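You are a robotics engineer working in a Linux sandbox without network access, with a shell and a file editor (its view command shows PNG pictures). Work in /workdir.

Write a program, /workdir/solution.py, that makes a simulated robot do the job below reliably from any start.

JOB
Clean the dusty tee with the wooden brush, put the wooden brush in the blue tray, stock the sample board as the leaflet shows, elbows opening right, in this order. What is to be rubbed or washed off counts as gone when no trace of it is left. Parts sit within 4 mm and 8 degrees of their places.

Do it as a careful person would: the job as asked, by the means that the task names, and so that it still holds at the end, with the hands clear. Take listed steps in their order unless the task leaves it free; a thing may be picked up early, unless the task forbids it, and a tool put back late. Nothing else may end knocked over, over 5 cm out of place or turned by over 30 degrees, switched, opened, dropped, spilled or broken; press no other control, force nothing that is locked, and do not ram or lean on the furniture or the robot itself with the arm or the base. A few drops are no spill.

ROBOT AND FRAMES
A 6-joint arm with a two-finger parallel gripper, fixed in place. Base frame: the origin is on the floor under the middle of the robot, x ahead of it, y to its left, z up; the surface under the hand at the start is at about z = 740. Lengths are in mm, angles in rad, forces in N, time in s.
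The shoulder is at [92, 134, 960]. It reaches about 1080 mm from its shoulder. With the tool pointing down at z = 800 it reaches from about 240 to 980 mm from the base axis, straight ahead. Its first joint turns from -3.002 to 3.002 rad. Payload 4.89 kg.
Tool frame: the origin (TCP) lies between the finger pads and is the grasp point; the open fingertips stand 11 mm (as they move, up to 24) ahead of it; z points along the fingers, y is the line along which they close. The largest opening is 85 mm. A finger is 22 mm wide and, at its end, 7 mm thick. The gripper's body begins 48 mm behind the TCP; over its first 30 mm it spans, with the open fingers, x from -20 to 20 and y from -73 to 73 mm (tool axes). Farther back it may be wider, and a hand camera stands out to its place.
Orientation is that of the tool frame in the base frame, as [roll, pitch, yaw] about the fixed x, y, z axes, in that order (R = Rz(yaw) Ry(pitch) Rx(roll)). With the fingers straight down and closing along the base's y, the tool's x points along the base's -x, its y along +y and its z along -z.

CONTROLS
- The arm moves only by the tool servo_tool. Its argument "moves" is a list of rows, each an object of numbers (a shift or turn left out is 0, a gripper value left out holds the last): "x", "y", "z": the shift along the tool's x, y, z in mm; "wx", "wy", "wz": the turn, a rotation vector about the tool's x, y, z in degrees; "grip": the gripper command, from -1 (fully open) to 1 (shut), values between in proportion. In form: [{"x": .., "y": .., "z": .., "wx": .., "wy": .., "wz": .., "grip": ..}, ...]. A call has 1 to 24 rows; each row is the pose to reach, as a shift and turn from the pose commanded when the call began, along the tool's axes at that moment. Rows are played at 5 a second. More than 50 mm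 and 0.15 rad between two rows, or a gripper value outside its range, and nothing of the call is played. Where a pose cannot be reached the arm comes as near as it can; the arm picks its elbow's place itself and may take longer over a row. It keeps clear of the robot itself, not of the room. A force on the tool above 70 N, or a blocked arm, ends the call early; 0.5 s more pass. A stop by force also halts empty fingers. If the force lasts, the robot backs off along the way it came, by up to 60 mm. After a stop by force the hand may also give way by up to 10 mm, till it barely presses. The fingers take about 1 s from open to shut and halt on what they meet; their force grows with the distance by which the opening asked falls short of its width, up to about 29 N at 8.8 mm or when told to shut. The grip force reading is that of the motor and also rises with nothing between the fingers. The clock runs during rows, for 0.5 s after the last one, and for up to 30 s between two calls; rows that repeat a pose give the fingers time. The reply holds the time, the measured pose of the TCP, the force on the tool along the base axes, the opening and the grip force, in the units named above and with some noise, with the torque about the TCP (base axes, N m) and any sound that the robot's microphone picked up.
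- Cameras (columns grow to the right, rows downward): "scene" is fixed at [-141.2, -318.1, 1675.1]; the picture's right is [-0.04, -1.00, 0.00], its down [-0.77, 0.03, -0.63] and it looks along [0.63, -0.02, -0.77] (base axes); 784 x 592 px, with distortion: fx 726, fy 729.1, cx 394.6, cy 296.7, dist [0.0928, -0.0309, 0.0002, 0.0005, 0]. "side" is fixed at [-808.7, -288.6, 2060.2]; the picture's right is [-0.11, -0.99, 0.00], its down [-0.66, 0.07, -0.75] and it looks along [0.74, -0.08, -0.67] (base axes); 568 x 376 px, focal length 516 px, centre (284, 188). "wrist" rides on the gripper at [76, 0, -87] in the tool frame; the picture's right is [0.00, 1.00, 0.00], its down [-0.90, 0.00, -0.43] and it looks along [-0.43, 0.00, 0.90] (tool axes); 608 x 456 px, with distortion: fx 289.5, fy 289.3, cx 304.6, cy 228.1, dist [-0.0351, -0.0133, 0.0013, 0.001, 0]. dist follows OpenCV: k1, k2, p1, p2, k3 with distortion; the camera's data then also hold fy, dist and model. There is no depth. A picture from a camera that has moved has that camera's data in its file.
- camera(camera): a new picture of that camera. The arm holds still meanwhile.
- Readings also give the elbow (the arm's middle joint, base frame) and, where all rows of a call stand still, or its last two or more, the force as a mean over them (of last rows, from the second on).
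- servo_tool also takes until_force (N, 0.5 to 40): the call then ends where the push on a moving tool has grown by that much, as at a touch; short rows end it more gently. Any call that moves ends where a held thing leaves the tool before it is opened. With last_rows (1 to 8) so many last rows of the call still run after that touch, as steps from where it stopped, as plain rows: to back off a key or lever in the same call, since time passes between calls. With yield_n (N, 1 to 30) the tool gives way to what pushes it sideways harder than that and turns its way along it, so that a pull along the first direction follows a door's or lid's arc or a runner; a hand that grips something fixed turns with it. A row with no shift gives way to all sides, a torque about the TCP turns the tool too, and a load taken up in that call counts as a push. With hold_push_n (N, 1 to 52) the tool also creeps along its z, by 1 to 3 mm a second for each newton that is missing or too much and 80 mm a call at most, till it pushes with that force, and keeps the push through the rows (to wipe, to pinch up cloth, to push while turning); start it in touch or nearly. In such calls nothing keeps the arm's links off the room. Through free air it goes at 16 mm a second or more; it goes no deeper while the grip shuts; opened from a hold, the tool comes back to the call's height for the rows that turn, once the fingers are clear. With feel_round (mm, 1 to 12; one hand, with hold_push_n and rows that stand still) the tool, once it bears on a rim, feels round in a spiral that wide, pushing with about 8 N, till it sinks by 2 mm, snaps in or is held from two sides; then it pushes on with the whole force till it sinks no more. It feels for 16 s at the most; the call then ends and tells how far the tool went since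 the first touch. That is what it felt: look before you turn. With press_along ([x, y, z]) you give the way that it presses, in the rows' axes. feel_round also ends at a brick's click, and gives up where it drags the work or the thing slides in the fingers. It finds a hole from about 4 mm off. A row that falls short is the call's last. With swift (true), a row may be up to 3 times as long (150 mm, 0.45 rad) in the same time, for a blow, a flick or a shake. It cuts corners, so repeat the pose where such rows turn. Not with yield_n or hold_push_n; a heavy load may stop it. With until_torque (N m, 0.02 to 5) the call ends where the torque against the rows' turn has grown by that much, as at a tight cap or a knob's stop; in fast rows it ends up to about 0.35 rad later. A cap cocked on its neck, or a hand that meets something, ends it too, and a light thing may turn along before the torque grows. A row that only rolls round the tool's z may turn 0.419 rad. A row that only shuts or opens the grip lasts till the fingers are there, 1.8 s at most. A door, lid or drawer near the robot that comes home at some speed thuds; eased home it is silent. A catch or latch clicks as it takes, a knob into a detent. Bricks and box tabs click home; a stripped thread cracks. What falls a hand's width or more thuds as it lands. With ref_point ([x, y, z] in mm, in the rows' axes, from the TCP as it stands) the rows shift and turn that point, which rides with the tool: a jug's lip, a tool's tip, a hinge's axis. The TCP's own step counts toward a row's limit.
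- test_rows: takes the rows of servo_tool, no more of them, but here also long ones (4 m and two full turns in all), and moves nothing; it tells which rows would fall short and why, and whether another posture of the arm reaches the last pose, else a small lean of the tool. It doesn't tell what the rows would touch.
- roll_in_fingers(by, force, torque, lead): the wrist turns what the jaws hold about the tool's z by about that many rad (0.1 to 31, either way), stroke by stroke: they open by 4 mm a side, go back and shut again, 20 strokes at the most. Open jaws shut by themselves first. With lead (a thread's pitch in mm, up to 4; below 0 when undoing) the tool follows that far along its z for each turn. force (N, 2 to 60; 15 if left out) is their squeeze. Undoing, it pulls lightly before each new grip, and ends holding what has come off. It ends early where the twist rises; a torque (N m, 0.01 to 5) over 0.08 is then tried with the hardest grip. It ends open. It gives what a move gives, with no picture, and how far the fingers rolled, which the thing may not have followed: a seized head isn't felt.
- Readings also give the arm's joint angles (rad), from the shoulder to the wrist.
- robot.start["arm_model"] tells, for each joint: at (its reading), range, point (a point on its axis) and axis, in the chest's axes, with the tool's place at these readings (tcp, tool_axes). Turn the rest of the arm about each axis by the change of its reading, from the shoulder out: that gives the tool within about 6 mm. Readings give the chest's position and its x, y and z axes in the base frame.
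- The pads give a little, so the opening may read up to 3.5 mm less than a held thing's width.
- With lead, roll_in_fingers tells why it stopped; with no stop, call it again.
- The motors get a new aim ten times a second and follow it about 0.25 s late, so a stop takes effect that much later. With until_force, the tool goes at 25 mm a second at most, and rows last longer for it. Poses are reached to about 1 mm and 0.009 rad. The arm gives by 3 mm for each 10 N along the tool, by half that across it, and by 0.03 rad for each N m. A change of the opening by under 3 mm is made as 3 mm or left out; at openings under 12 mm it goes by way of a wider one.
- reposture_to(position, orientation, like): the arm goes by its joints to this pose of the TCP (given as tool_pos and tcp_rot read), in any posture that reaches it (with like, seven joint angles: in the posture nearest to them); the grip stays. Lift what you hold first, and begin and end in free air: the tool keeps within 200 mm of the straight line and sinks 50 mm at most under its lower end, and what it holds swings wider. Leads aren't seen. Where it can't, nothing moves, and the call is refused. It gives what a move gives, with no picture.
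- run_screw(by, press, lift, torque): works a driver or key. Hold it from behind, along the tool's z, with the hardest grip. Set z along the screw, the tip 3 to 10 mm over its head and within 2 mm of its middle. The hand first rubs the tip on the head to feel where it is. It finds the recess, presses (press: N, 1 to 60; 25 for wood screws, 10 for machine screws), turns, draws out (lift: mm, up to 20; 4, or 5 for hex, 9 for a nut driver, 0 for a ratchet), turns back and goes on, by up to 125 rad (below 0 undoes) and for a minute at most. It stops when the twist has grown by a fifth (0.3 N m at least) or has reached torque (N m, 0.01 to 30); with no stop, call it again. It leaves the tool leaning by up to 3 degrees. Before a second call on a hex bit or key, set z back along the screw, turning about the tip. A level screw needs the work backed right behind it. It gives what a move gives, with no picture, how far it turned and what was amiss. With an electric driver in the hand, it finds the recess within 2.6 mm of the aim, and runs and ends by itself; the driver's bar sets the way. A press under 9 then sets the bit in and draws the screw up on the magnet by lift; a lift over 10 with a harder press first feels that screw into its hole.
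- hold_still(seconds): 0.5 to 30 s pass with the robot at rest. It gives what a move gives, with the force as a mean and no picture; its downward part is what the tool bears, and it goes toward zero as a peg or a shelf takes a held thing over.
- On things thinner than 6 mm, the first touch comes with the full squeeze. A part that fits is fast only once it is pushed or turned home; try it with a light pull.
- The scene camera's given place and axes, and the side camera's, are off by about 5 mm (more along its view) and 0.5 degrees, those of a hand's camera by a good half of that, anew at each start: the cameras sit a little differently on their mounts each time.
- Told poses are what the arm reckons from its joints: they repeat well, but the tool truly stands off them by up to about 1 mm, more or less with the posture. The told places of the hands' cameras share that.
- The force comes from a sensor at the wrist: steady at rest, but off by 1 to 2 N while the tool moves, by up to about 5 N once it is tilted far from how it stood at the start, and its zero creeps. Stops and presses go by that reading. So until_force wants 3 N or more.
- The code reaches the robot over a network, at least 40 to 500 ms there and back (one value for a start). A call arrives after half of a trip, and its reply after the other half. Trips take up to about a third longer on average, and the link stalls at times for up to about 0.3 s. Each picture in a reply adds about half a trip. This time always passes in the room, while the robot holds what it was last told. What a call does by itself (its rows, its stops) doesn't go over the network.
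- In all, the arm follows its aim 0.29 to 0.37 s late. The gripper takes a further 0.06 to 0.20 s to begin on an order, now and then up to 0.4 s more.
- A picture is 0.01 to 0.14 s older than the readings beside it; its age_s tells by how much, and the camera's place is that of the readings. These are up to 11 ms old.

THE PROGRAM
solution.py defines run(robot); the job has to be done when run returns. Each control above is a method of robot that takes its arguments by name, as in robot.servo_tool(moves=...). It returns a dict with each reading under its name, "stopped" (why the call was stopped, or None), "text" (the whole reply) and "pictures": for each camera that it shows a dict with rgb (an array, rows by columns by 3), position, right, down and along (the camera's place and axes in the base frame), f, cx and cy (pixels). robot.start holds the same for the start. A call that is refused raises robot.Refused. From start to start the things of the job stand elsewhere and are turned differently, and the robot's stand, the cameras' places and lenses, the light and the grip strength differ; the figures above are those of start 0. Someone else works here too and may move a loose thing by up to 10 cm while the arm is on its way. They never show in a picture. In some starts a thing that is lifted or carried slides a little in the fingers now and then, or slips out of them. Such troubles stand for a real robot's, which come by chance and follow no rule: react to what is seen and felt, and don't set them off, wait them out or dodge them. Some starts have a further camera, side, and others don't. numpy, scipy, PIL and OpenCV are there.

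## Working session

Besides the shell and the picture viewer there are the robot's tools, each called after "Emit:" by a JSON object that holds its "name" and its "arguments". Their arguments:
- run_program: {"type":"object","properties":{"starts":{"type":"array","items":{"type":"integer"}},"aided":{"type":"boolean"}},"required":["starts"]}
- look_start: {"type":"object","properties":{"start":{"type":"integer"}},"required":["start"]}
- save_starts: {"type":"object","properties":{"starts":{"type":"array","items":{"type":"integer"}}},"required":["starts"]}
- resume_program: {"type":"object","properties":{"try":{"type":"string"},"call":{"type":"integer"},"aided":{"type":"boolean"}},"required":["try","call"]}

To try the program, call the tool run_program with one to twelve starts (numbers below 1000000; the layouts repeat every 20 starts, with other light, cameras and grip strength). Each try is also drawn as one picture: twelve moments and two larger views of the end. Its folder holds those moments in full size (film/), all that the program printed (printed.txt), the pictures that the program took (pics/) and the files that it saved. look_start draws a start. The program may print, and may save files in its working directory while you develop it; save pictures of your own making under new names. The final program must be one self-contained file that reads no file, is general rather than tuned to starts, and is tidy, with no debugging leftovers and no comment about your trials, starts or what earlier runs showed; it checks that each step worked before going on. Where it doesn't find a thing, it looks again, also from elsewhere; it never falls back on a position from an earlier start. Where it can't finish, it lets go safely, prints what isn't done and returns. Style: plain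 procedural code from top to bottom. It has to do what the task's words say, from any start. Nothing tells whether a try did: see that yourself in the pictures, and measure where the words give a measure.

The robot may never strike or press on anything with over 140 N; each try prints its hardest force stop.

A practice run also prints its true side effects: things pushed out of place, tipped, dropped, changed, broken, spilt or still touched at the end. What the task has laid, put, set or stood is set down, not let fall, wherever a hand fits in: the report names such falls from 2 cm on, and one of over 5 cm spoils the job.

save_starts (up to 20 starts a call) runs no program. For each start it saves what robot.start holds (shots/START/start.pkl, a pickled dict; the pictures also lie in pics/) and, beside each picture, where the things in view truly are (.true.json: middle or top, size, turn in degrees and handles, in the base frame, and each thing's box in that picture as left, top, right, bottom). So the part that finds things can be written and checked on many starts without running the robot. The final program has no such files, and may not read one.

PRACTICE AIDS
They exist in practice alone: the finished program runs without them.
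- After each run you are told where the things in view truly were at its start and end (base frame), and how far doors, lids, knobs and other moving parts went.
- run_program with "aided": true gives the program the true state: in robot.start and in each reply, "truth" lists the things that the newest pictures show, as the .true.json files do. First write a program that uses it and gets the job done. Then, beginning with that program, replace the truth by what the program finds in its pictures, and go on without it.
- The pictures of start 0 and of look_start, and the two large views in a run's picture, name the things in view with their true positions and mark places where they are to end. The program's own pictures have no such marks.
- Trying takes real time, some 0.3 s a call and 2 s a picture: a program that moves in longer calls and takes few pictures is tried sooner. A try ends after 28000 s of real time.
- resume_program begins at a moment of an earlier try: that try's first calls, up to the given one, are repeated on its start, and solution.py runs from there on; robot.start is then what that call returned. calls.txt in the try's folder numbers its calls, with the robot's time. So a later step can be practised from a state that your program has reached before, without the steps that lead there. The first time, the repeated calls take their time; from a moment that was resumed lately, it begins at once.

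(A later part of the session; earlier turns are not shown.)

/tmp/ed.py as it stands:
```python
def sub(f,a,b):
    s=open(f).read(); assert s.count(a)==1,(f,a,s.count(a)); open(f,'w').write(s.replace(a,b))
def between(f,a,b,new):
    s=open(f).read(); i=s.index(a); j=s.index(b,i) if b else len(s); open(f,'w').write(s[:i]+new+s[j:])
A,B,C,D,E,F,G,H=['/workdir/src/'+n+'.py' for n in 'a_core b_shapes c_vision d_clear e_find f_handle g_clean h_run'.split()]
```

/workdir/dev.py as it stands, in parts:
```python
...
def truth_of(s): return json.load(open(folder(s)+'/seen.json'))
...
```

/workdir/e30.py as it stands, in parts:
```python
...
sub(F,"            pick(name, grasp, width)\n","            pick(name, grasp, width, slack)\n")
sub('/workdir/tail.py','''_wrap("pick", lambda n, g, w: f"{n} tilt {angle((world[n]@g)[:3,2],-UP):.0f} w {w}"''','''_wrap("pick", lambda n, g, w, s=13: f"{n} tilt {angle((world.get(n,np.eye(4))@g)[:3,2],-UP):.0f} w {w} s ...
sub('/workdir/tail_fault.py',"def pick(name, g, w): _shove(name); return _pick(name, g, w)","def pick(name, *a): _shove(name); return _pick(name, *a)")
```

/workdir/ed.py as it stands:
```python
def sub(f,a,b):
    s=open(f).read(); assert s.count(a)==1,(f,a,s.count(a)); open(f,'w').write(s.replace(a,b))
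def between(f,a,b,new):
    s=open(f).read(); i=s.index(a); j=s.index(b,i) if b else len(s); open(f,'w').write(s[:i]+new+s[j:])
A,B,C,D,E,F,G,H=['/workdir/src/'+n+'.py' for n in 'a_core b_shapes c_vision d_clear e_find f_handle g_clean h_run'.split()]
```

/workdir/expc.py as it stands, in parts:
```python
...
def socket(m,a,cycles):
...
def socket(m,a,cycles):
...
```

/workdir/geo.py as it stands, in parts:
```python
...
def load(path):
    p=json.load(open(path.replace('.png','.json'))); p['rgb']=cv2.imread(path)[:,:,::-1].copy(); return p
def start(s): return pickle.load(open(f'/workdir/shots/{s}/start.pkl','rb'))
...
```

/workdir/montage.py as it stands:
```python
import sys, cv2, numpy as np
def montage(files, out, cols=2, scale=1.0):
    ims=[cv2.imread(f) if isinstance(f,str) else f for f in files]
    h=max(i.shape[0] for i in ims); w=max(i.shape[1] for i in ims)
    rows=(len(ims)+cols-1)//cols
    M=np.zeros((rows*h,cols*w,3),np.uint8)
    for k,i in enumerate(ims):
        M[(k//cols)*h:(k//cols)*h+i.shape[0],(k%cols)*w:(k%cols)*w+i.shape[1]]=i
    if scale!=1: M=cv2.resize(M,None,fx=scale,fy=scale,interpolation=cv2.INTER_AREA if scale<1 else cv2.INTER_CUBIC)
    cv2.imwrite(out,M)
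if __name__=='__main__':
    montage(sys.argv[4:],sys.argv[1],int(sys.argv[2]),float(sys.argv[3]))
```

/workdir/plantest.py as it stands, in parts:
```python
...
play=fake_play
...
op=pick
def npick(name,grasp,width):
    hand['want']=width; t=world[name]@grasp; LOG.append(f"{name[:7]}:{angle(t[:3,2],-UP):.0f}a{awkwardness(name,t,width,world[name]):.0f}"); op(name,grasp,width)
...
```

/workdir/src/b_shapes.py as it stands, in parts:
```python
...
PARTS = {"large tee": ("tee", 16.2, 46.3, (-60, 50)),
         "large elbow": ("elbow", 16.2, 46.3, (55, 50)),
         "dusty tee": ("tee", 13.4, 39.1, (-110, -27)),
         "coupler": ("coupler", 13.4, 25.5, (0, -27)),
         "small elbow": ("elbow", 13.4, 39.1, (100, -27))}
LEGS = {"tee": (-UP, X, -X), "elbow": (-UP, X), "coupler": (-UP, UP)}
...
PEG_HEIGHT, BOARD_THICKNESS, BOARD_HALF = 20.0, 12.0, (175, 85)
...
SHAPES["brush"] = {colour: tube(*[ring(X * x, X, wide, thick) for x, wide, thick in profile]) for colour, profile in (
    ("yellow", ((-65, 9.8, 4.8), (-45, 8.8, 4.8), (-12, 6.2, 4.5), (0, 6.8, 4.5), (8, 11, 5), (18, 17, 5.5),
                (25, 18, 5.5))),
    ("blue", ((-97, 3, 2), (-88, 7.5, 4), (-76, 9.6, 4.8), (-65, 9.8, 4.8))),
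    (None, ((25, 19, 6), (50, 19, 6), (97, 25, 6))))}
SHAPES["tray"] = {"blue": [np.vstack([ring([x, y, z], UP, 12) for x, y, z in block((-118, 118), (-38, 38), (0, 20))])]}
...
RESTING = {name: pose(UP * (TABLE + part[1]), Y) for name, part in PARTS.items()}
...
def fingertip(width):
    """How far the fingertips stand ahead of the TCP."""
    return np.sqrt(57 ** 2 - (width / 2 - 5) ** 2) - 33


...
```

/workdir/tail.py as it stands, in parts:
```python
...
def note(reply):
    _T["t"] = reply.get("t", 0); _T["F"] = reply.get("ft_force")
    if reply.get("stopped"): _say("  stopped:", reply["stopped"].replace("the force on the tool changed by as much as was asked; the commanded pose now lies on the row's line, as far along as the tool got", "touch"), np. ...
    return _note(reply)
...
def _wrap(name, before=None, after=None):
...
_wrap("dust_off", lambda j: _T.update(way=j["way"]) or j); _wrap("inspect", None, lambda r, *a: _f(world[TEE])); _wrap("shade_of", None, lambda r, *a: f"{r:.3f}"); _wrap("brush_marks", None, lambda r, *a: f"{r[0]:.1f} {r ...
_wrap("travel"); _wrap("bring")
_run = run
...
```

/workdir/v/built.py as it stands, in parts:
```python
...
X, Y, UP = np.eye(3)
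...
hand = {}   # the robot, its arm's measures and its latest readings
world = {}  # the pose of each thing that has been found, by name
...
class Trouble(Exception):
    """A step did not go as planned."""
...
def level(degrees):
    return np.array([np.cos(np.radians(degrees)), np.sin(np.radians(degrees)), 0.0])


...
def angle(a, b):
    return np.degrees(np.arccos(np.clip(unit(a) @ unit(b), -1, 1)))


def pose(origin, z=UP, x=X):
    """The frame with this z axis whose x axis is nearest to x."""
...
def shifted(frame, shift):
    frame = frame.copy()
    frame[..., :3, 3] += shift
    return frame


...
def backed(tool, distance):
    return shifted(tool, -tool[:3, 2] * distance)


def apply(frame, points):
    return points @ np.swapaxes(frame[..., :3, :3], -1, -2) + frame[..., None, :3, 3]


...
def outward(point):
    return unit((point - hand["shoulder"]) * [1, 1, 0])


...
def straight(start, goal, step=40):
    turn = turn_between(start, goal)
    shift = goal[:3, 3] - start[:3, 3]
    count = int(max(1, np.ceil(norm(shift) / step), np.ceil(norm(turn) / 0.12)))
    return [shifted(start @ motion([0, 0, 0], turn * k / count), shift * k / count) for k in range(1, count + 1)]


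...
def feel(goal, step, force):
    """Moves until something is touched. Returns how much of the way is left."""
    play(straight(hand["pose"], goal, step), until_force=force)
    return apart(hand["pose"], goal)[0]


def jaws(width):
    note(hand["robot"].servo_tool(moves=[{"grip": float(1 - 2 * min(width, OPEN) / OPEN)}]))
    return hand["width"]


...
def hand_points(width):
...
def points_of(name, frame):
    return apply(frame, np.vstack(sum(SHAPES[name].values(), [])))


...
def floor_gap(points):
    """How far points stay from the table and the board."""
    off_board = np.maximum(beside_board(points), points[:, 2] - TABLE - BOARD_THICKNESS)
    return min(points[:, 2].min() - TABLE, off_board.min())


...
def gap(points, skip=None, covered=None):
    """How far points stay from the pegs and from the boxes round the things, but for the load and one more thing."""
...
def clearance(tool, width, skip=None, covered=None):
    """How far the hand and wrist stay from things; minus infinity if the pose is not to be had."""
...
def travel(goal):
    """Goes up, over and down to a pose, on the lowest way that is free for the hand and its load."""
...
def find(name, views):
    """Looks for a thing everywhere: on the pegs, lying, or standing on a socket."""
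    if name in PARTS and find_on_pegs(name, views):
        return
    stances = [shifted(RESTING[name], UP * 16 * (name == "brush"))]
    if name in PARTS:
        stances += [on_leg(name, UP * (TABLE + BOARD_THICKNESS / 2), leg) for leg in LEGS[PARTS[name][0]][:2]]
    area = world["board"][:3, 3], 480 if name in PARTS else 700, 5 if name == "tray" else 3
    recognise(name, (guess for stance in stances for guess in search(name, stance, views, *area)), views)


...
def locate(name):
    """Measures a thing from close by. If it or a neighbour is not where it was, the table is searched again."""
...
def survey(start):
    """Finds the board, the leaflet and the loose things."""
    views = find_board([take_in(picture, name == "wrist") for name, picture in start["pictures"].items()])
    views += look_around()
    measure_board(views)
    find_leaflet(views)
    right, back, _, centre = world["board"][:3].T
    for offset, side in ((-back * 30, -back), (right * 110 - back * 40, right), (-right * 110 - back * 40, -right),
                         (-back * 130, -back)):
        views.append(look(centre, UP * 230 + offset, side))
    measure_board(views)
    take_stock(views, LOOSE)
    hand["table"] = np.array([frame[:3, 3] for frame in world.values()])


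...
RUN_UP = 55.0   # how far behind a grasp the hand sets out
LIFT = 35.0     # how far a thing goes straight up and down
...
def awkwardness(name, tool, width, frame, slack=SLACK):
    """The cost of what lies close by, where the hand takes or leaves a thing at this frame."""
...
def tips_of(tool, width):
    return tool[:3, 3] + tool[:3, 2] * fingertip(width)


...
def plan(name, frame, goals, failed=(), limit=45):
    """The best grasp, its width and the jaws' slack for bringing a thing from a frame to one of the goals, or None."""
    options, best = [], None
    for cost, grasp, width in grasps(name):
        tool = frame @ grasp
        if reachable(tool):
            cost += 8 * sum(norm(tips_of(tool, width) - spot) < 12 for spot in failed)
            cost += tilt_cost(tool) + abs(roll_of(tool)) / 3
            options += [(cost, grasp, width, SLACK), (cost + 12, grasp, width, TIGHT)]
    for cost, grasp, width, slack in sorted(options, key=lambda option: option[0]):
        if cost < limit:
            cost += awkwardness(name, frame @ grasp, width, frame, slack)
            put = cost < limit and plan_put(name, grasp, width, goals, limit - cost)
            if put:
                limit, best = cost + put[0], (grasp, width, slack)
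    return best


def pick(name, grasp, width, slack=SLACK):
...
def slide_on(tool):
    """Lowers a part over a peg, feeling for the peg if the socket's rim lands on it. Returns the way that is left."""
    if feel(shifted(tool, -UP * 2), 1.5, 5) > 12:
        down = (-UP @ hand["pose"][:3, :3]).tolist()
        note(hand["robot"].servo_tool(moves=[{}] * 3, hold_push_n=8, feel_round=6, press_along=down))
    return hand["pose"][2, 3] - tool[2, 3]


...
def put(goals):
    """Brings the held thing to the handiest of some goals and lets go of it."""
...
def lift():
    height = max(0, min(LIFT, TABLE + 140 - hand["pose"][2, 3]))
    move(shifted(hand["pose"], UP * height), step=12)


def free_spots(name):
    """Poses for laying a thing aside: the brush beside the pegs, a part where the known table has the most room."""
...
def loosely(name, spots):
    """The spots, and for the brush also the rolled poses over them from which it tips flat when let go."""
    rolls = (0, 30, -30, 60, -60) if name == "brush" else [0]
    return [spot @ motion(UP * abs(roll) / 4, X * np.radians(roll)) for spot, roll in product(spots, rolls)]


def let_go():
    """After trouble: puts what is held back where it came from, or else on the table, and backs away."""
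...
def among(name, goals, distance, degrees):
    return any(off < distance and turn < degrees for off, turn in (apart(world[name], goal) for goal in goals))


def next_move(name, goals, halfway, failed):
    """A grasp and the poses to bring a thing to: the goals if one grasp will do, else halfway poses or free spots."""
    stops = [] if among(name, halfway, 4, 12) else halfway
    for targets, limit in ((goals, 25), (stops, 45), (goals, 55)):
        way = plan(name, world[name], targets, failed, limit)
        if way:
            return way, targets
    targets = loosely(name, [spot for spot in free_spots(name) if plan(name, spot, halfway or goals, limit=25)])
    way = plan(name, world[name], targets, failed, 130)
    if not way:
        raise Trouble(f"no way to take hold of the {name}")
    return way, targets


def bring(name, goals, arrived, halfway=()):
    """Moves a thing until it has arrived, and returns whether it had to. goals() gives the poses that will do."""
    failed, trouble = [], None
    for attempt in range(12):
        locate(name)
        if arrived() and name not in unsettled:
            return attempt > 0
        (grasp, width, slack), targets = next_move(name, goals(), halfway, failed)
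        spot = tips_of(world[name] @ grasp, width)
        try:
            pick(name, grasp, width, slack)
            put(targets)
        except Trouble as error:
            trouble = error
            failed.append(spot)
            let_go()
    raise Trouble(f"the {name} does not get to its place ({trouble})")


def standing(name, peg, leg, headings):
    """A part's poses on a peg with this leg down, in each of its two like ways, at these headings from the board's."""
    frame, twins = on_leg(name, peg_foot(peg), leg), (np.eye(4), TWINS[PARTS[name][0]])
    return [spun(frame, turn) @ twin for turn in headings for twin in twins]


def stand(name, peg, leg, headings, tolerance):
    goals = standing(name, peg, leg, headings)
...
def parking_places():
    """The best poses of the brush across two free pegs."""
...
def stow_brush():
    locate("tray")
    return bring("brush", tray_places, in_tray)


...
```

```bash
cd /workdir && cat plantest.py
python - <<'E'
from dev import *
W=pickle.load(open('v/worlds.pkl','rb'))
import glob
for s in range(20):
    w=W[s][0]; Bi=inv(w['board']); T=truth_of(s)
    r=T.get('brush rest'); 
    print(s,{k[:7]:(Bi@F)[:2,3].round().astype(int).tolist() for k,F in w.items() if k not in('board','leaflet')}, 'rest', r and apply(Bi,np.array([r['centre']]))[0,:2].round())
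print(list(T))
E
```

```text
from dev import *
import pickle
W=pickle.load(open('v/worlds.pkl','rb'))
# kinematic stand-in for the robot: checks that every planning step finds a way
def fake_play(poses,**k): hand['pose']=poses[-1]; hand['rows']=hand.get('rows',0)+len(poses); return True
def fake_jaws(w):
    hand['width']=hand.get('want',27) if w==0 else min(w,85); return hand['width']
play=fake_play
import dev; g=dev.__dict__
g['play']=fake_play; g['jaws']=fake_jaws; g['snapshot']=lambda:None; g['fit']=lambda n,f,*a:(f,1,999)
def loc(name):
    look_closely(name)
    if name in PARTS:
        for foot in map(peg_foot,PARTS):
            if norm((world[name][:3,3]-foot)[:2])<4: world[name][:3,3]=foot+UP*PARTS[name][2]; return
    if name=='brush' and world[name][2,3]>774: world[name][2,3]=778
g['locate']=loc; g['inspect']=lambda s:(travel(s),1)[1]; g['shade_of']=lambda *a:1
op=pick
def npick(name,grasp,width):
    hand['want']=width; t=world[name]@grasp; LOG.append(f"{name[:7]}:{angle(t[:3,2],-UP):.0f}a{awkwardness(name,t,width,world[name]):.0f}"); op(name,grasp,width)
g['pick']=npick
orl=release
def nrel():
    l=hand['load']; LOG[-1]+=f">{angle(hand['pose'][:3,2],-UP):.0f}a{awkwardness(l['name'],shifted(hand['pose'],UP*2),l['width'],hand['pose']@inv(l['grasp'])):.0f}"; orl(); LOG[-1]+=('' if world[l['name']][2,3]>770 or l['name']=='brush' else 'STAGE')
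g['release']=nrel
olg=let_go
def nlg():
    import traceback; LOG.append('!!'+traceback.format_exc()[-700:]); olg()
g['let_go']=nlg
for s in map(int,sys.argv[1:]) if sys.argv[1:] else range(20):
    st=start(s); hand.update(load=None,rows=0); unsettled.clear(); note(st); measure_arm(st); hand['eye']=np.array([76.,0,-87]); LOG=[]; t=time.time()
    world.clear(); world.update(W[s][0]); hand['table']=np.array([f[:3,3] for f in world.values()])
    try:
        clean_tee(); stow_brush(); stock_board()
    except Trouble as e: LOG.append('TROUBLE '+str(e))
    print(s,' '.join(LOG),hand['rows'],f'{time.time()-t:.0f}s')
0 {'tray': [359, -77], 'brush': [288, -152], 'large t': [-247, -73], 'large e': [21, -182], 'dusty t': [141, -185], 'small e': [-195, -193], 'coupler': [-90, -188]} rest [241. -87.]
1 {'tray': [404, -81], 'brush': [159, 65], 'large t': [-334, -89], 'large e': [-29, -207], 'dusty t': [96, -156], 'small e': [-224, -184], 'coupler': [-125, -195]} rest [254. -40.]
2 {'tray': [417, -9], 'brush': [253, -9], 'large t': [-207, 50], 'large e': [57, -158], 'dusty t': [159, -130], 'small e': [-216, -174], 'coupler': [-93, -180]} rest [258. -75.]
3 {'tray': [374, -113], 'brush': [316, -198], 'large t': [-244, 10], 'large e': [-3, -175], 'dusty t': [99, -140], 'small e': [-256, -171], 'coupler': [-117, -181]} rest [ 259. -140.]
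4 {'tray': [401, -8], 'brush': [225, 35], 'large t': [-302, 87], 'large e': [3, -192], 'dusty t': [134, -206], 'small e': [-302, -124], 'coupler': [-90, -142]} rest [273. -69.]
5 {'tray': [375, -77], 'brush': [293, -106], 'large t': [-324, -9], 'large e': [10, -99], 'dusty t': [146, -137], 'small e': [-263, -146], 'coupler': [-111, -141]} rest [262. -45.]
6 {'tray': [366, -69], 'brush': [178, -11], 'large t': [-277, 3], 'large e': [-13, -152], 'dusty t': [193, -198], 'small e': [-234, -220], 'coupler': [-100, -192]} rest [238. -48.]
7 {'tray': [402, 62], 'brush': [189, 83], 'large t': [-283, -33], 'large e': [-37, -168], 'dusty t': [117, -202], 'small e': [-188, -169], 'coupler': [-100, -161]} rest [238. -27.]
8 {'tray': [393, -68], 'brush': [291, -63], 'large t': [-272, -40], 'large e': [-13, -135], 'dusty t': [206, -189], 'small e': [-239, -201], 'coupler': [-125, -168]} rest [276. -60.]
9 {'tray': [420, -17], 'brush': [180, 31], 'large t': [-275, -114], 'large e': [30, -206], 'dusty t': [165, -201], 'small e': [-274, -219], 'coupler': [-103, -210]} rest [254. -39.]
10 {'tray': [390, 46], 'brush': [323, 54], 'large t': [-354, -108], 'large e': [47, -214], 'dusty t': [146, -166], 'small e': [-255, -66], 'coupler': [-82, -193]} rest [254. -39.]
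11 {'tray': [396, 22], 'brush': [210, 42], 'large t': [-385, -4], 'large e': [2, -213], 'dusty t': [192, -184], 'small e': [-227, -181], 'coupler': [-86, -180]} rest [263. -48.]
12 {'tray': [385, 21], 'brush': [305, -151], 'large t': [-275, 56], 'large e': [22, -166], 'dusty t': [132, -189], 'small e': [-265, -96], 'coupler': [-85, -178]} rest [ 256. -119.]
13 {'tray': [414, -63], 'brush': [316, -12], 'large t': [-310, -158], 'large e': [11, -138], 'dusty t': [137, -173], 'small e': [-225, -173], 'coupler': [-113, -179]} rest [301. -94.]
14 {'tray': [376, -66], 'brush': [313, -32], 'large t': [-303, -60], 'large e': [15, -163], 'dusty t': [137, -164], 'small e': [-157, -208], 'coupler': [-97, -140]} rest [255. -58.]
15 {'tray': [370, 22], 'brush': [305, 29], 'large t': [-355, -112], 'large e': [40, -136], 'dusty t': [24, -223], 'small e': [-198, -161], 'coupler': [-56, -178]} rest [252.   5.]
16 {'tray': [380, 6], 'brush': [255, 44], 'large t': [-255, 172], 'large e': [-5, -199], 'dusty t': [182, -159], 'small e': [-277, -65], 'coupler': [-67, -154]} rest [268. -25.]
17 {'tray': [394, -25], 'brush': [222, 20], 'large t': [-234, -27], 'large e': [11, -141], 'dusty t': [135, -163], 'small e': [-171, -179], 'coupler': [-44, -158]} rest [243. -41.]
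18 {'tray': [404, -52], 'brush': [162, 14], 'large t': [-292, 61], 'large e': [-20, -204], 'dusty t': [170, -187], 'small e': [-314, -99], 'coupler': [-135, -172]} rest [255. -40.]
19 {'tray': [393, -55], 'brush': [297, -39], 'large t': [-281, 20], 'large e': [9, -188], 'dusty t': [103, -123], 'small e': [-224, -143], 'coupler': [-90, -148]} rest [278. -94.]
['wooden brush', 'dusty tee', 'sample tray', 'large sample tee', 'large sample elbow', 'small sample coupler', 'small sample elbow', 'brush rest', 'blue tray', 'small enamel tin', 'sample board leaflet', 'notebook']
```

```bash
cd /workdir && cat > e32.py <<'E'
from ed import *
sub(E,'''hand["table"] = np.array([frame[:3, 3] for frame in world.values()])''','''hand["table"] = np.array([frame[:3, 3] for name, frame in world.items() if name in PARTS or name == "board"])''')
sub(E,'''    """Looks for a thing everywhere: on the pegs, lying, or standing on a socket."""''','''    """Looks for a thing everywhere: on the pegs, lying, standing on a socket or with a socket up."""''')
sub(E,'''leg) for leg in LEGS[PARTS[name][0]][:2]]
    area''','''leg) for leg in LEGS[PARTS[name][0]][:2]]
        stances.append(pose(RESTING[name][:3, 3] + UP * BOARD_THICKNESS / 2, -UP))
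    area''')
sub(B,'''(("yellow", ((-65''' if False else '''    ("yellow", ((-65, 9.8, 4.8), (-45, 8.8, 4.8), (-12, 6.2, 4.5), (0, 6.8, 4.5), (8, 11, 5), (18, 17, 5.5),
                (25, 18, 5.5))),''','''    ("yellow", ((-65, 9.8, 4.8), (-45, 8.8, 4.8), (-28, 7.5, 4.6), (-12, 6.2, 4.5), (0, 6.8, 4.5), (8, 11, 5),
                (18, 17, 5.5), (25, 18, 5.5))),''')
sub(B,"(None, ((25, 19, 6), (50, 19, 6), (97, 25, 6))))}","(None, ((25, 19, 6), (50, 19, 6), (73, 22, 6), (97, 25, 6))))}")
sub(A,'''def jaws(width):''','''def downward():
    """The way down, in the tool's axes."""
    return (-UP @ hand["pose"][:3, :3]).tolist()


def jaws(width):''')
sub(F,'''        down = (-UP @ hand["pose"][:3, :3]).tolist()
        note(hand["robot"].servo_tool(moves=[{}] * 3, hold_push_n=8, feel_round=6, press_along=down))''','''        note(hand["robot"].servo_tool(moves=[{}] * 3, hold_push_n=8, feel_round=6, press_along=downward()))''')
sub(F,"cost += 8 * sum(norm","cost += 12 * sum(norm")
between(F,"def next_move","def standing",'''def next_move(name, goals, halfway, failed):
    """A way to hold a thing and the poses to bring it to: the goals if that will do, else halfway or free spots."""
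    stops = [] if among(name, halfway, 4, 12) else halfway
    for targets, limit in ((goals, 25), (stops, 45), (goals, 55)):
        way = plan(name, world[name], targets, failed, limit)
        if way:
            return way, targets
    targets = loosely(name, [spot for spot in free_spots(name) if plan(name, spot, halfway or goals, limit=25)])
    return plan(name, world[name], targets, failed, 80), targets


def drag_free(name, goals, first_heading):
    """Presses the shut fingertips on a thing that cannot be gripped, and drags it to where it can be."""
    frame, points = world[name], points_of(name, world[name])
    top = frame[:3, 3] + (frame[:3, 0] * 20 + UP * 6 if name == "brush" else UP * PARTS[name][1])
    tools = [backed(pose(top, outward(top) * lean - UP, level(yaw)), fingertip(0) + 10 * lean)
             for lean in (0, 0.3, 0.6) for yaw in range(0, 360, 45)]
    room = lambda shift: min(floor_gap(points + shift), gap(points + shift, name), 0)
    for distance, way in product((14, 30, 60), range(first_heading, first_heading + 360, 30)):
        shifts = np.linspace(0 * UP, level(way) * distance, 7)
        if min(map(room, shifts)) > room(0 * UP) - 1.5 and plan(name, shifted(frame, shifts[-1]), goals):
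            for tool in tools:
                if all(clearance(shifted(tool, shift + UP * 2), 0, name) > 2 for shift in [*shifts, UP * LIFT]):
                    travel(shifted(tool, UP * (LIFT + RUN_UP)))
                    jaws(0)
                    feel(shifted(tool, -UP * 8), 3, 3)
                    play(straight(hand["pose"], shifted(hand["pose"], shifts[-1]), 4), hold_push_n=3,
                         press_along=downward())
                    return lift()
    raise Trouble("no way to take hold of it")


def bring(name, goals, arrived, halfway=()):
    """Moves a thing until it has arrived, and returns whether it had to. goals() gives the poses that will do."""
    failed, trouble = [], None
    for attempt in range(14):
        locate(name)
        if arrived() and name not in unsettled:
            return attempt > 0
        way, targets = next_move(name, goals(), halfway, failed)
        spots = [tips_of(world[name] @ way[0], way[1])] if way else []
        try:
            if way:
                pick(name, *way)
                put(targets)
            else:
                drag_free(name, [*goals(), *halfway, *targets], 100 * attempt)
        except Trouble as error:
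            trouble, failed = error, failed + spots
            let_go()
    raise Trouble(f"the {name} does not get to its place ({trouble})")


''')
sub('/workdir/tail.py','_wrap("travel"); _wrap("bring")','_wrap("travel"); _wrap("bring"); _wrap("drag_free", lambda n, *a: n, lambda r, *a: "")')
sub('/workdir/plantest.py','def npick(name,grasp,width):','def npick(name,grasp,width,slack=13):')
sub('/workdir/plantest.py','''{awkwardness(name,t,width,world[name]):.0f}"); op(name,grasp,width)''','''{awkwardness(name,t,width,world[name],slack):.0f}{'T'*(slack<13)}"); op(name,grasp,width,slack)''')
sub('/workdir/plantest.py',"hand['table']=np.array([f[:3,3] for f in world.values()])","hand['table']=np.array([f[:3,3] for n,f in world.items() if n in PARTS or n=='board'])")
E
python e32.py
cat > t31.py <<'E'
from dev import *
import dev; g=dev.__dict__
def fp(poses,**k):
    if 'hold_push_n' in k: d=poses[-1][:3,3]-hand['pose'][:3,3]; world['brush']=shifted(world['brush'],d); print('   drag',(d@world['board'][:3,:3]).round(),'tilt',round(angle(poses[-1][:3,2],-UP)))
    hand['pose']=poses[-1]; return True
g['play']=fp; g['jaws']=lambda w: hand.update(width=w)
for s in (142,151,155,157,159):
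    run=f'054_start{s}'; S=pickle.load(open(f'runs/{run}/states.pkl','rb')); w,h=S[max(S)]; hand.update(h); hand['load']=None
    W=pickle.load(open(f'runs/{run}/world.pkl','rb')); world.clear(); world.update(W); t=time.time()
    try:
        way,tg=next_move('brush',parking_places(),(),[])
        if not way: drag_free('brush',parking_places()+tg,0); way,tg=next_move('brush',parking_places(),(),[])
        gr,w,sl=way; T=world['brush']@gr
        print(s,'tip',tips_of(gr,w).round(1),'along',gr[:3,2].round(2),'w',w,sl,'targets',len(tg),'awk',round(awkwardness('brush',T,w,world['brush'],sl),1),'floor',round(floor_gap(apply(T,hand_points(round(w+sl)))),1),round(time.time()-t,1))
    except Trouble as e: print(s,e,round(time.time()-t,1))
E
python t31.py
```

```text
142 tip [-10.   0.  -5.] along [ 0.  0. -1.] w 14 13.0 targets 2 awk 3.8 floor 1.6 0.9
151 no way to take hold of it 21.5
   drag [-10.  10.   0.] tilt 0
155 tip [-22.    1.   -3.9] along [ 0.    0.26 -0.97] w 15 13.0 targets 2 awk 0.1 floor 0.8 10.7
157 tip [37.  0. -5.] along [ 0.  0. -1.] w 40 5.0 targets 2 awk 0.8 floor 1.7 0.7
   drag [-29.  -8.  -0.] tilt 0
159 tip [-22.   0.  -5.] along [ 0.  0. -1.] w 15 5.0 targets 2 awk 0.0 floor 1.1 13.5
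```

```bash
cd /workdir && cat > exp32.py <<'E'
def run(robot):
    import pickle, base64, zlib
    S = pickle.loads(zlib.decompress(base64.b64decode(BLOB)))
    w, h = min(S, key=lambda s: norm(s[1]["pose"][:3, 3] - robot.start["tool_pos"]))
    world.update(w); hand.update(h); hand["robot"] = robot; note(robot.start)
    bring("brush", parking_places, parked)
    print("parked")
E
cat > mkres2.py <<'E'
import sys
from dev import *
import base64,zlib
S=[]
for a in sys.argv[2:]:
    r,c=a.split(':'); S.append(pickle.load(open(f'runs/{r}/states.pkl','rb'))[int(c)])
open('solution.py','w').write(src+f"\nBLOB={base64.b64encode(zlib.compress(pickle.dumps(S)))!r}\n"+open(sys.argv[1]).read()+open('tail.py').read())
E
python mkres2.py exp32.py 054_start159:119 054_start155:121 054_start157:423 054_start142:321
```

```text
(no output)
```

Emit:
{"name": "resume_program", "arguments": {"try": "054_start159", "call": 119}}

```text
start 159: the program ran to its end; ended at 320 s after 36 calls; force stops 0; side effects: none; picture: runs/057_start159/film.png
truly, at the start (base frame, mm): wooden brush middle [426.0, -563.0, 764.0], turned 54.0 degrees; dusty tee middle [490.0, -366.0, 753.0], turned 87.0 degrees; sample tray top [347.0, -619.0, 744.0], turned -144.0 degrees; large sample tee middle [865.0, -208.0, 756.0], turned 138.0 degrees; large sample elbow middle [546.0, -253.0, 756.0], turned -41.0 degrees; small sample coupler middle [622.0, -212.0, 753.0], turned -29.0 degrees; small sample elbow middle [703.0, -112.0, 753.0], turned 109.0 degrees; brush rest middle [401.0, -510.0, 750.0], turned -48.0 degrees
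truly, at the end (base frame, mm): wooden brush middle [730.0, -315.0, 778.0], turned 101.0 degrees; dusty tee middle [560.0, -432.0, 791.0], turned 180.0 degrees; sample tray top [347.0, -619.0, 744.0], turned -144.0 degrees; large sample tee middle [865.0, -208.0, 756.0], turned 138.0 degrees; large sample elbow middle [545.0, -250.0, 756.0], turned -39.0 degrees; small sample coupler middle [622.0, -212.0, 753.0], turned -29.0 degrees; small sample elbow middle [703.0, -112.0, 753.0], turned 109.0 degrees; sample board leaflet middle [833.0, -613.0, 873.0], turned -146.0 degrees; brush rest middle [401.0, -510.0, 750.0], turned -48.0 degrees
parked
end t 319 calls 36 pics 10 real 39
```

Emit:
{"name": "resume_program", "arguments": {"try": "054_start155", "call": 121}}

```text
start 155: the program ran to its end; ended at 447 s after 94 calls; force stops 0; side effects: none; picture: runs/058_start155/film.png
truly, at the start (base frame, mm): wooden brush middle [504.0, -512.0, 765.0], turned 16.0 degrees; dusty tee middle [517.0, -145.0, 753.0], turned 143.0 degrees; sample tray top [453.0, -551.0, 744.0], turned -132.0 degrees; large sample tee middle [862.0, 42.0, 756.0], turned 145.0 degrees; large sample elbow middle [568.0, -228.0, 756.0], turned -152.0 degrees; small sample coupler middle [612.0, -109.0, 753.0], turned -4.0 degrees; small sample elbow middle [744.0, -23.0, 753.0], turned -54.0 degrees
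truly, at the end (base frame, mm): wooden brush middle [766.0, -215.0, 778.0], turned 101.0 degrees; dusty tee middle [615.0, -338.0, 791.0], turned -62.0 degrees; sample tray top [453.0, -551.0, 744.0], turned -132.0 degrees; large sample tee middle [862.0, 42.0, 756.0], turned 145.0 degrees; large sample elbow middle [568.0, -228.0, 756.0], turned -152.0 degrees; small sample coupler middle [612.0, -109.0, 753.0], turned -4.0 degrees; small sample elbow middle [744.0, -23.0, 753.0], turned -54.0 degrees; sample board leaflet middle [841.0, -475.0, 873.0], turned -137.0 degrees; brush rest middle [523.0, -457.0, 750.0], turned -32.0 degrees
TROUBLE 376 pick the fingers met something beside the brush
TROUBLE 401 pick the fingers met something beside the brush
parked
end t 447 calls 94 pics 24 real 97
```

Emit:
{"name": "resume_program", "arguments": {"try": "054_start142", "call": 321}}

```text
start 142: the program ran to its end; ended at 812 s after 23 calls; force stops 0; side effects: none; picture: runs/059_start142/film.png
truly, at the start (base frame, mm): wooden brush middle [513.0, -447.0, 763.0], turned -52.0 degrees; dusty tee middle [485.0, -285.0, 753.0], turned 45.0 degrees; sample tray top [398.0, -562.0, 744.0], turned -133.0 degrees; large sample tee middle [889.0, -150.0, 756.0], turned -31.0 degrees; large sample elbow middle [549.0, -224.0, 756.0], turned -130.0 degrees; small sample coupler middle [637.0, -81.0, 753.0], turned -66.0 degrees; small sample elbow middle [715.0, -11.0, 753.0], turned -179.0 degrees
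truly, at the end (base frame, mm): wooden brush middle [764.0, -206.0, 778.0], turned 102.0 degrees; dusty tee middle [609.0, -326.0, 779.0], turned -94.0 degrees; sample tray top [398.0, -562.0, 744.0], turned -133.0 degrees; large sample tee middle [889.0, -150.0, 756.0], turned -31.0 degrees; large sample elbow middle [549.0, -224.0, 756.0], turned -130.0 degrees; small sample coupler middle [637.0, -81.0, 753.0], turned -66.0 degrees; small sample elbow middle [715.0, -11.0, 753.0], turned -179.0 degrees; sample board leaflet middle [848.0, -489.0, 873.0], turned -131.0 degrees; brush rest middle [461.0, -404.0, 750.0], turned -30.0 degrees
parked
end t 811 calls 23 pics 7 real 17
```

Emit:
{"name": "resume_program", "arguments": {"try": "054_start157", "call": 423}}

```text
start 157: the program ran to its end; ended at 854 s after 23 calls; force stops 0; side effects: sample brush was dropped, not set down; wooden brush was let fall 9 cm into its place; picture: runs/060_start157/film.png
truly, at the start (base frame, mm): wooden brush middle [555.0, -516.0, 763.0], turned 3.0 degrees; dusty tee middle [501.0, -323.0, 753.0], turned -80.0 degrees; sample tray top [403.0, -605.0, 744.0], turned -141.0 degrees; large sample tee middle [830.0, -165.0, 756.0], turned 106.0 degrees; large sample elbow middle [570.0, -255.0, 756.0], turned 139.0 degrees; small sample coupler middle [618.0, -202.0, 753.0], turned -54.0 degrees; small sample elbow middle [711.0, -93.0, 753.0], turned -31.0 degrees; brush rest middle [498.0, -487.0, 750.0], turned -35.0 degrees
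truly, at the end (base frame, mm): wooden brush middle [765.0, -285.0, 778.0], turned 102.0 degrees; dusty tee middle [609.0, -397.0, 779.0], turned 180.0 degrees; sample tray top [403.0, -605.0, 744.0], turned -141.0 degrees; large sample tee middle [830.0, -165.0, 756.0], turned 106.0 degrees; large sample elbow middle [571.0, -235.0, 756.0], turned 135.0 degrees; small sample coupler middle [630.0, -194.0, 753.0], turned -54.0 degrees; small sample elbow middle [711.0, -93.0, 753.0], turned -31.0 degrees; sample board leaflet middle [850.0, -659.0, 873.0], turned -134.0 degrees; brush rest middle [498.0, -487.0, 750.0], turned -35.0 degrees
parked
end t 853 calls 23 pics 7 real 16
```

```bash
cd /workdir && cat runs/060_start157/log.txt | cut -c1-200; echo; cat runs/058_start155/log.txt | cut -c1-200; ls runs/060_start157/film
```

```text
[816 c6 p3] locate -> brush [594.8, -284.4, 746.0] x-147.4 up[-0.0, -0.0, 1.0]
[816 c6 p3] pick brush tilt 0 w 40 s 5.0 at [37.0, 0.0, -5.0]
[828 c10 p4] feel -> left 0.8 F [0.7, 0.6, 1.8]
[830 c11 p4] pick -> w 40.0
[830 c11 p4] put 
[841 c14 p4]   stopped: stopped in row 19: touch [-0.3, 0.2, 1.8] w 40.0
[841 c14 p4] feel -> left 2.3 F [-0.3, 0.2, 1.8]
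[844 c16 p4] put -> 
[853 c23 p7] locate -> brush [765.6, -284.8, 778.0] x101.7 up[-0.0, 0.0, 1.0]

[238 c6 p3] locate -> brush [810.5, -308.5, 751.4] x-129.1 up[0.05, -0.28, 0.96]
[238 c6 p3] drag_free brush
[264 c11 p3]   stopped: stopped in row 8: touch [-0.3, -0.5, 0.3] w 0.0
[264 c11 p3] feel -> left 10.5 F [-0.3, -0.5, 0.3]
[267 c13 p3] drag_free -> 
[279 c21 p6] locate -> brush [810.9, -308.5, 750.8] x-129.1 up[0.05, -0.26, 0.96]
[279 c21 p6] drag_free brush
[307 c26 p6]   stopped: stopped in row 8: touch [-0.5, -0.7, 0.3] w 0.0
[307 c26 p6] feel -> left 11.3 F [-0.5, -0.7, 0.3]
[310 c28 p6] drag_free -> 
[322 c36 p9] locate -> brush [812.5, -310.4, 746.0] x-128.9 up[-0.0, -0.0, 1.0]
[322 c36 p9] drag_free brush
[349 c41 p9]   stopped: stopped in row 9: touch [0.2, -0.9, 0.9] w 0.0
[349 c41 p9] feel -> left 7.8 F [0.2, -0.9, 0.9]
[352 c43 p9] drag_free -> 
[364 c51 p12] locate -> brush [810.5, -321.8, 746.0] x-129.0 up[-0.0, 0.0, 1.0]
[364 c51 p12] pick brush tilt 0 w 14 s 5.0 at [-10.0, 0.0, -5.0]
[376 c55 p13]   stopped: stopped in row 19: touch [-0.2, -0.4, -0.3] w 19.2
[376 c55 p13] feel -> left 6.5 F [-0.2, -0.4, -0.3]
[376 c55 p13] TROUBLE in pick the fingers met something beside the brush
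[376 c55 p13] let_go 
[388 c64 p16] locate -> brush [811.1, -322.9, 746.0] x-128.9 up[-0.0, 0.0, 1.0]
[388 c64 p16] pick brush tilt 0 w 14 s 5.0 at [-10.0, 0.0, -5.0]
[401 c68 p17]   stopped: stopped in row 19: touch [-0.1, -1.0, -1.2] w 19.2
[401 c68 p17] feel -> left 6.1 F [-0.1, -1.0, -1.2]
[401 c68 p17] TROUBLE in pick the fingers met something beside the brush
[401 c68 p17] let_go 
[412 c77 p20] locate -> brush [811.0, -324.5, 746.0] x-128.8 up[0.0, 0.0, 1.0]
[412 c77 p20] pick brush tilt 0 w 15 s 5.0 at [-22.0, 0.0, -5.0]
[424 c81 p21] feel -> left 0.8 F [-0.8, -0.6, -0.7]
[425 c82 p21] pick -> w 14.8
[425 c82 p21] put 
[436 c85 p21]   stopped: stopped in row 19: touch [-0.4, -0.4, 0.7] w 14.8
[436 c85 p21] feel -> left 2.1 F [-0.4, -0.4, 0.7]
[439 c87 p21] put -> 
[447 c94 p24] locate -> brush [767.3, -215.2, 778.0] x100.6 up[0.0, 0.0, 1.0]
00_0s.png
01_24s.png
02_77s.png
03_104s.png
04_154s.png
05_199s.png
06_277s.png
07_344s.png
08_480s.png
09_597s.png
10_784s.png
11_854s.png
```

View /workdir/runs/060_start157/film.png

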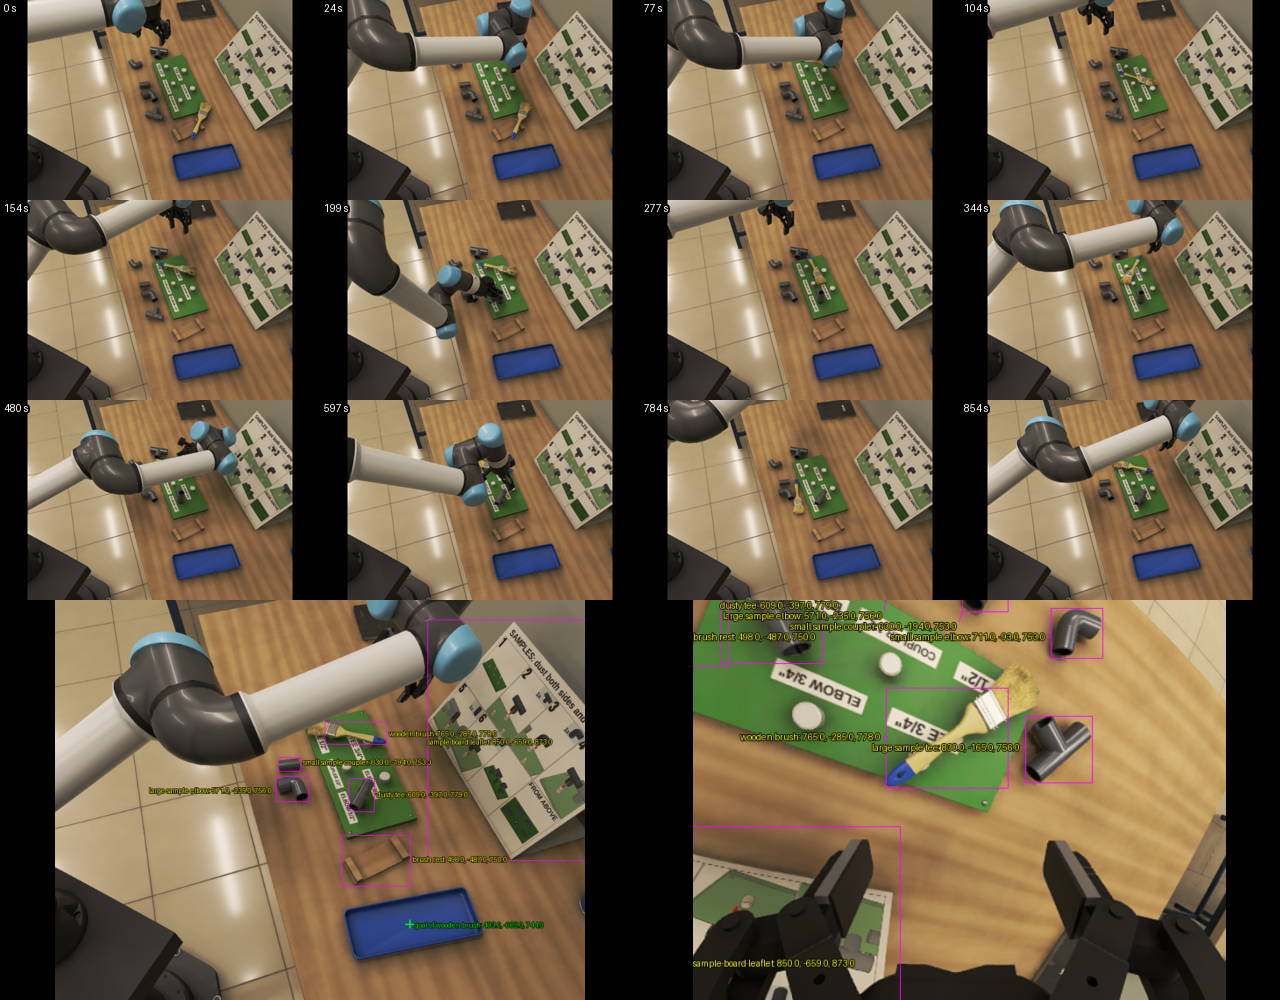

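```bash
cd /workdir && grep -n "FAULT\|pick \|put ->\|locate -> brush" runs/054_start157/log.txt | cut -c1-150; ls runs/060_start157; cat runs/060_start157/printed.txt; tail -3 runs/060_start157/calls.txt; grep -l "dropped" runs/0[45]*/*.* 2>/dev/null | head
```

```text
4:[60 c29 p14] locate -> brush [555.9, -516.0, 764.9] x3.1 up[-0.05, 0.01, 1.0]
6:[60 c29 p14] pick brush tilt 3 w 40
8:[72 c34 p15] pick -> w 40.0
10:[77 c36 p15] FAULT drop brush [750.5, -317.1, 845.4] x-71.1 up[-0.0, 0.0, 1.0]
15:[126 c66 p27] locate -> brush [723.5, -323.0, 758.0] x-85.4 up[-0.0, -0.0, 1.0]
17:[126 c66 p27] pick brush tilt 0 w 15
19:[139 c71 p28] pick -> w 14.4
23:[150 c76 p28] put -> 
24:[159 c83 p31] locate -> brush [769.1, -302.5, 778.0] x-78.4 up[0.0, 0.0, 1.0]
27:[168 c89 p34] pick dusty tee tilt 45 w 26.8
29:[180 c94 p35] pick -> w 26.4
35:[202 c100 p35] put -> 
37:[212 c107 p38] pick brush tilt 45 w 40.0
39:[228 c113 p39] pick -> w 40.0
40:[231 c115 p39] FAULT drop brush [765.7, -291.6, 853.0] x-91.5 up[-0.04, 0.01, 1.0]
43:[250 c127 p42] locate -> brush [772.2, -289.6, 758.0] x-132.6 up[-0.0, 0.0, 1.0]
45:[250 c127 p42] FAULT shove brush [-42.  80.   0.]
46:[250 c127 p42] pick brush tilt 0 w 19.5
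47:[255 c129 p43] TROUBLE in pick the brush has moved
51:[297 c155 p55] locate -> brush [772.2, -289.4, 758.0] x-132.6 up[-0.0, 0.0, 1.0]
53:[297 c155 p55] pick brush tilt 0 w 19.5
55:[310 c160 p56] pick -> w 19.2
57:[315 c162 p56] FAULT drop brush [742.7, -283.0, 839.8] x-178.5 up[-0.01, 0.0, 1.0]
60:[331 c174 p59] locate -> brush [765.7, -283.2, 758.0] x-178.4 up[-0.0, -0.0, 1.0]
62:[331 c174 p59] FAULT shove brush [-24.  41.   0.]
63:[331 c174 p59] pick brush tilt 0 w 40
64:[334 c176 p60] TROUBLE in pick the brush has moved
68:[372 c202 p72] locate -> brush [765.7, -283.3, 758.0] x-178.3 up[-0.0, 0.0, 1.0]
70:[372 c202 p72] pick brush tilt 0 w 40
72:[384 c207 p73] pick -> w 40.0
74:[389 c209 p73] FAULT drop brush [766.2, -283.9, 812.6] x102.2 up[-0.0, 0.0, 1.0]
77:[396 c214 p73] FAULT shove brush [-57. -12.   0.]
80:[436 c239 p85] locate -> brush [764.7, -280.5, 778.0] x102.3 up[-0.0, 0.0, 1.0]
82:[436 c239 p85] pick brush tilt 0 w 40
84:[448 c244 p86] pick -> w 40.0
88:[459 c249 p86] put -> 
89:[468 c256 p89] locate -> brush [766.1, -284.6, 778.0] x102.0 up[-0.0, 0.0, 1.0]
91:[477 c262 p92] pick brush tilt 45 w 40.0
93:[489 c267 p93] pick -> w 40.0
102:[540 c286 p94] put -> 
103:[550 c293 p97] locate -> brush [766.4, -285.1, 778.0] x102.0 up[-0.0, 0.0, 1.0]
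106:[559 c299 p100] pick dusty tee tilt 45 w 26.8
108:[572 c304 p101] pick -> w 26.8
113:[589 c310 p101] put -> 
115:[600 c317 p104] pick brush tilt 45 w 40.0
117:[612 c322 p105] pick -> w 40.0
120:[625 c327 p106] FAULT drop brush [609.0, -290.3, 897.0] z-88.4 up[-0.78, 0.01, 0.63]
125:[670 c356 p118] locate -> brush [613.4, -255.2, 766.4] x-87.6 up[-0.07, -0.07, 0.99]
127:[670 c356 p118] pick brush tilt 39 w 40
129:[686 c361 p119] pick -> w 40.4
133:[705 c367 p119] put -> 
134:[716 c374 p122] locate -> brush [765.7, -284.4, 778.0] x101.7 up[-0.0, 0.0, 1.0]
136:[724 c380 p125] pick brush tilt 45 w 40.0
138:[736 c385 p126] pick -> w 40.0
142:[764 c395 p127] FAULT drop brush [552.2, -346.4, 901.5] z-132.3 up[-0.83, -0.44, 0.33]
147:[809 c424 p139] locate -> brush [595.0, -284.4, 746.0] x-147.4 up[-0.0, -0.0, 1.0]
calls.txt
film
film.png
log.txt
pics
printed.txt
snaps.pkl
solution.py
states.pkl
world.pkl
parked
end t 853 calls 23 pics 7 real 16
444 851.0 s camera
445 853.2 s servo_tool
446 853.4 s camera
```

```bash
cd /workdir && cat > exp33.py <<'E'
def run(robot):
    import pickle, base64, zlib
    S = pickle.loads(zlib.decompress(base64.b64decode(BLOB)))
    w, h = min(S, key=lambda s: norm(s[1]["pose"][:3, 3] - robot.start["tool_pos"]))
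    world.update(w); hand.update(h); hand["robot"] = robot; note(robot.start)
    stow_brush()
E
python mkres2.py exp33.py 060_start157:22
```

```text
(no output)
```

Emit:
{"name": "resume_program", "arguments": {"try": "060_start157", "call": 445}}

```text
start 157: the program ran to its end; ended at 906 s after 29 calls; force stops 0; side effects: none; picture: runs/061_start157/film.png
truly, at the start (base frame, mm): wooden brush middle [555.0, -516.0, 763.0], turned 3.0 degrees; dusty tee middle [501.0, -323.0, 753.0], turned -80.0 degrees; sample tray top [403.0, -605.0, 744.0], turned -141.0 degrees; large sample tee middle [830.0, -165.0, 756.0], turned 106.0 degrees; large sample elbow middle [570.0, -255.0, 756.0], turned 139.0 degrees; small sample coupler middle [618.0, -202.0, 753.0], turned -54.0 degrees; small sample elbow middle [711.0, -93.0, 753.0], turned -31.0 degrees; brush rest middle [498.0, -487.0, 750.0], turned -35.0 degrees
truly, at the end (base frame, mm): wooden brush middle [410.0, -615.0, 750.0], turned 129.0 degrees; dusty tee middle [609.0, -397.0, 779.0], turned 180.0 degrees; sample tray top [403.0, -605.0, 744.0], turned -141.0 degrees; large sample tee middle [830.0, -165.0, 756.0], turned 106.0 degrees; large sample elbow middle [571.0, -235.0, 756.0], turned 135.0 degrees; small sample coupler middle [630.0, -194.0, 753.0], turned -54.0 degrees; small sample elbow middle [711.0, -93.0, 753.0], turned -31.0 degrees; blue tray middle [403.0, -605.0, 750.0], turned -141.0 degrees; brush rest middle [498.0, -487.0, 750.0], turned -35.0 degrees; small enamel tin middle [614.0, -925.0, 776.0], turned -135.0 degrees
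end t 906 calls 29 pics 10 real 20
```

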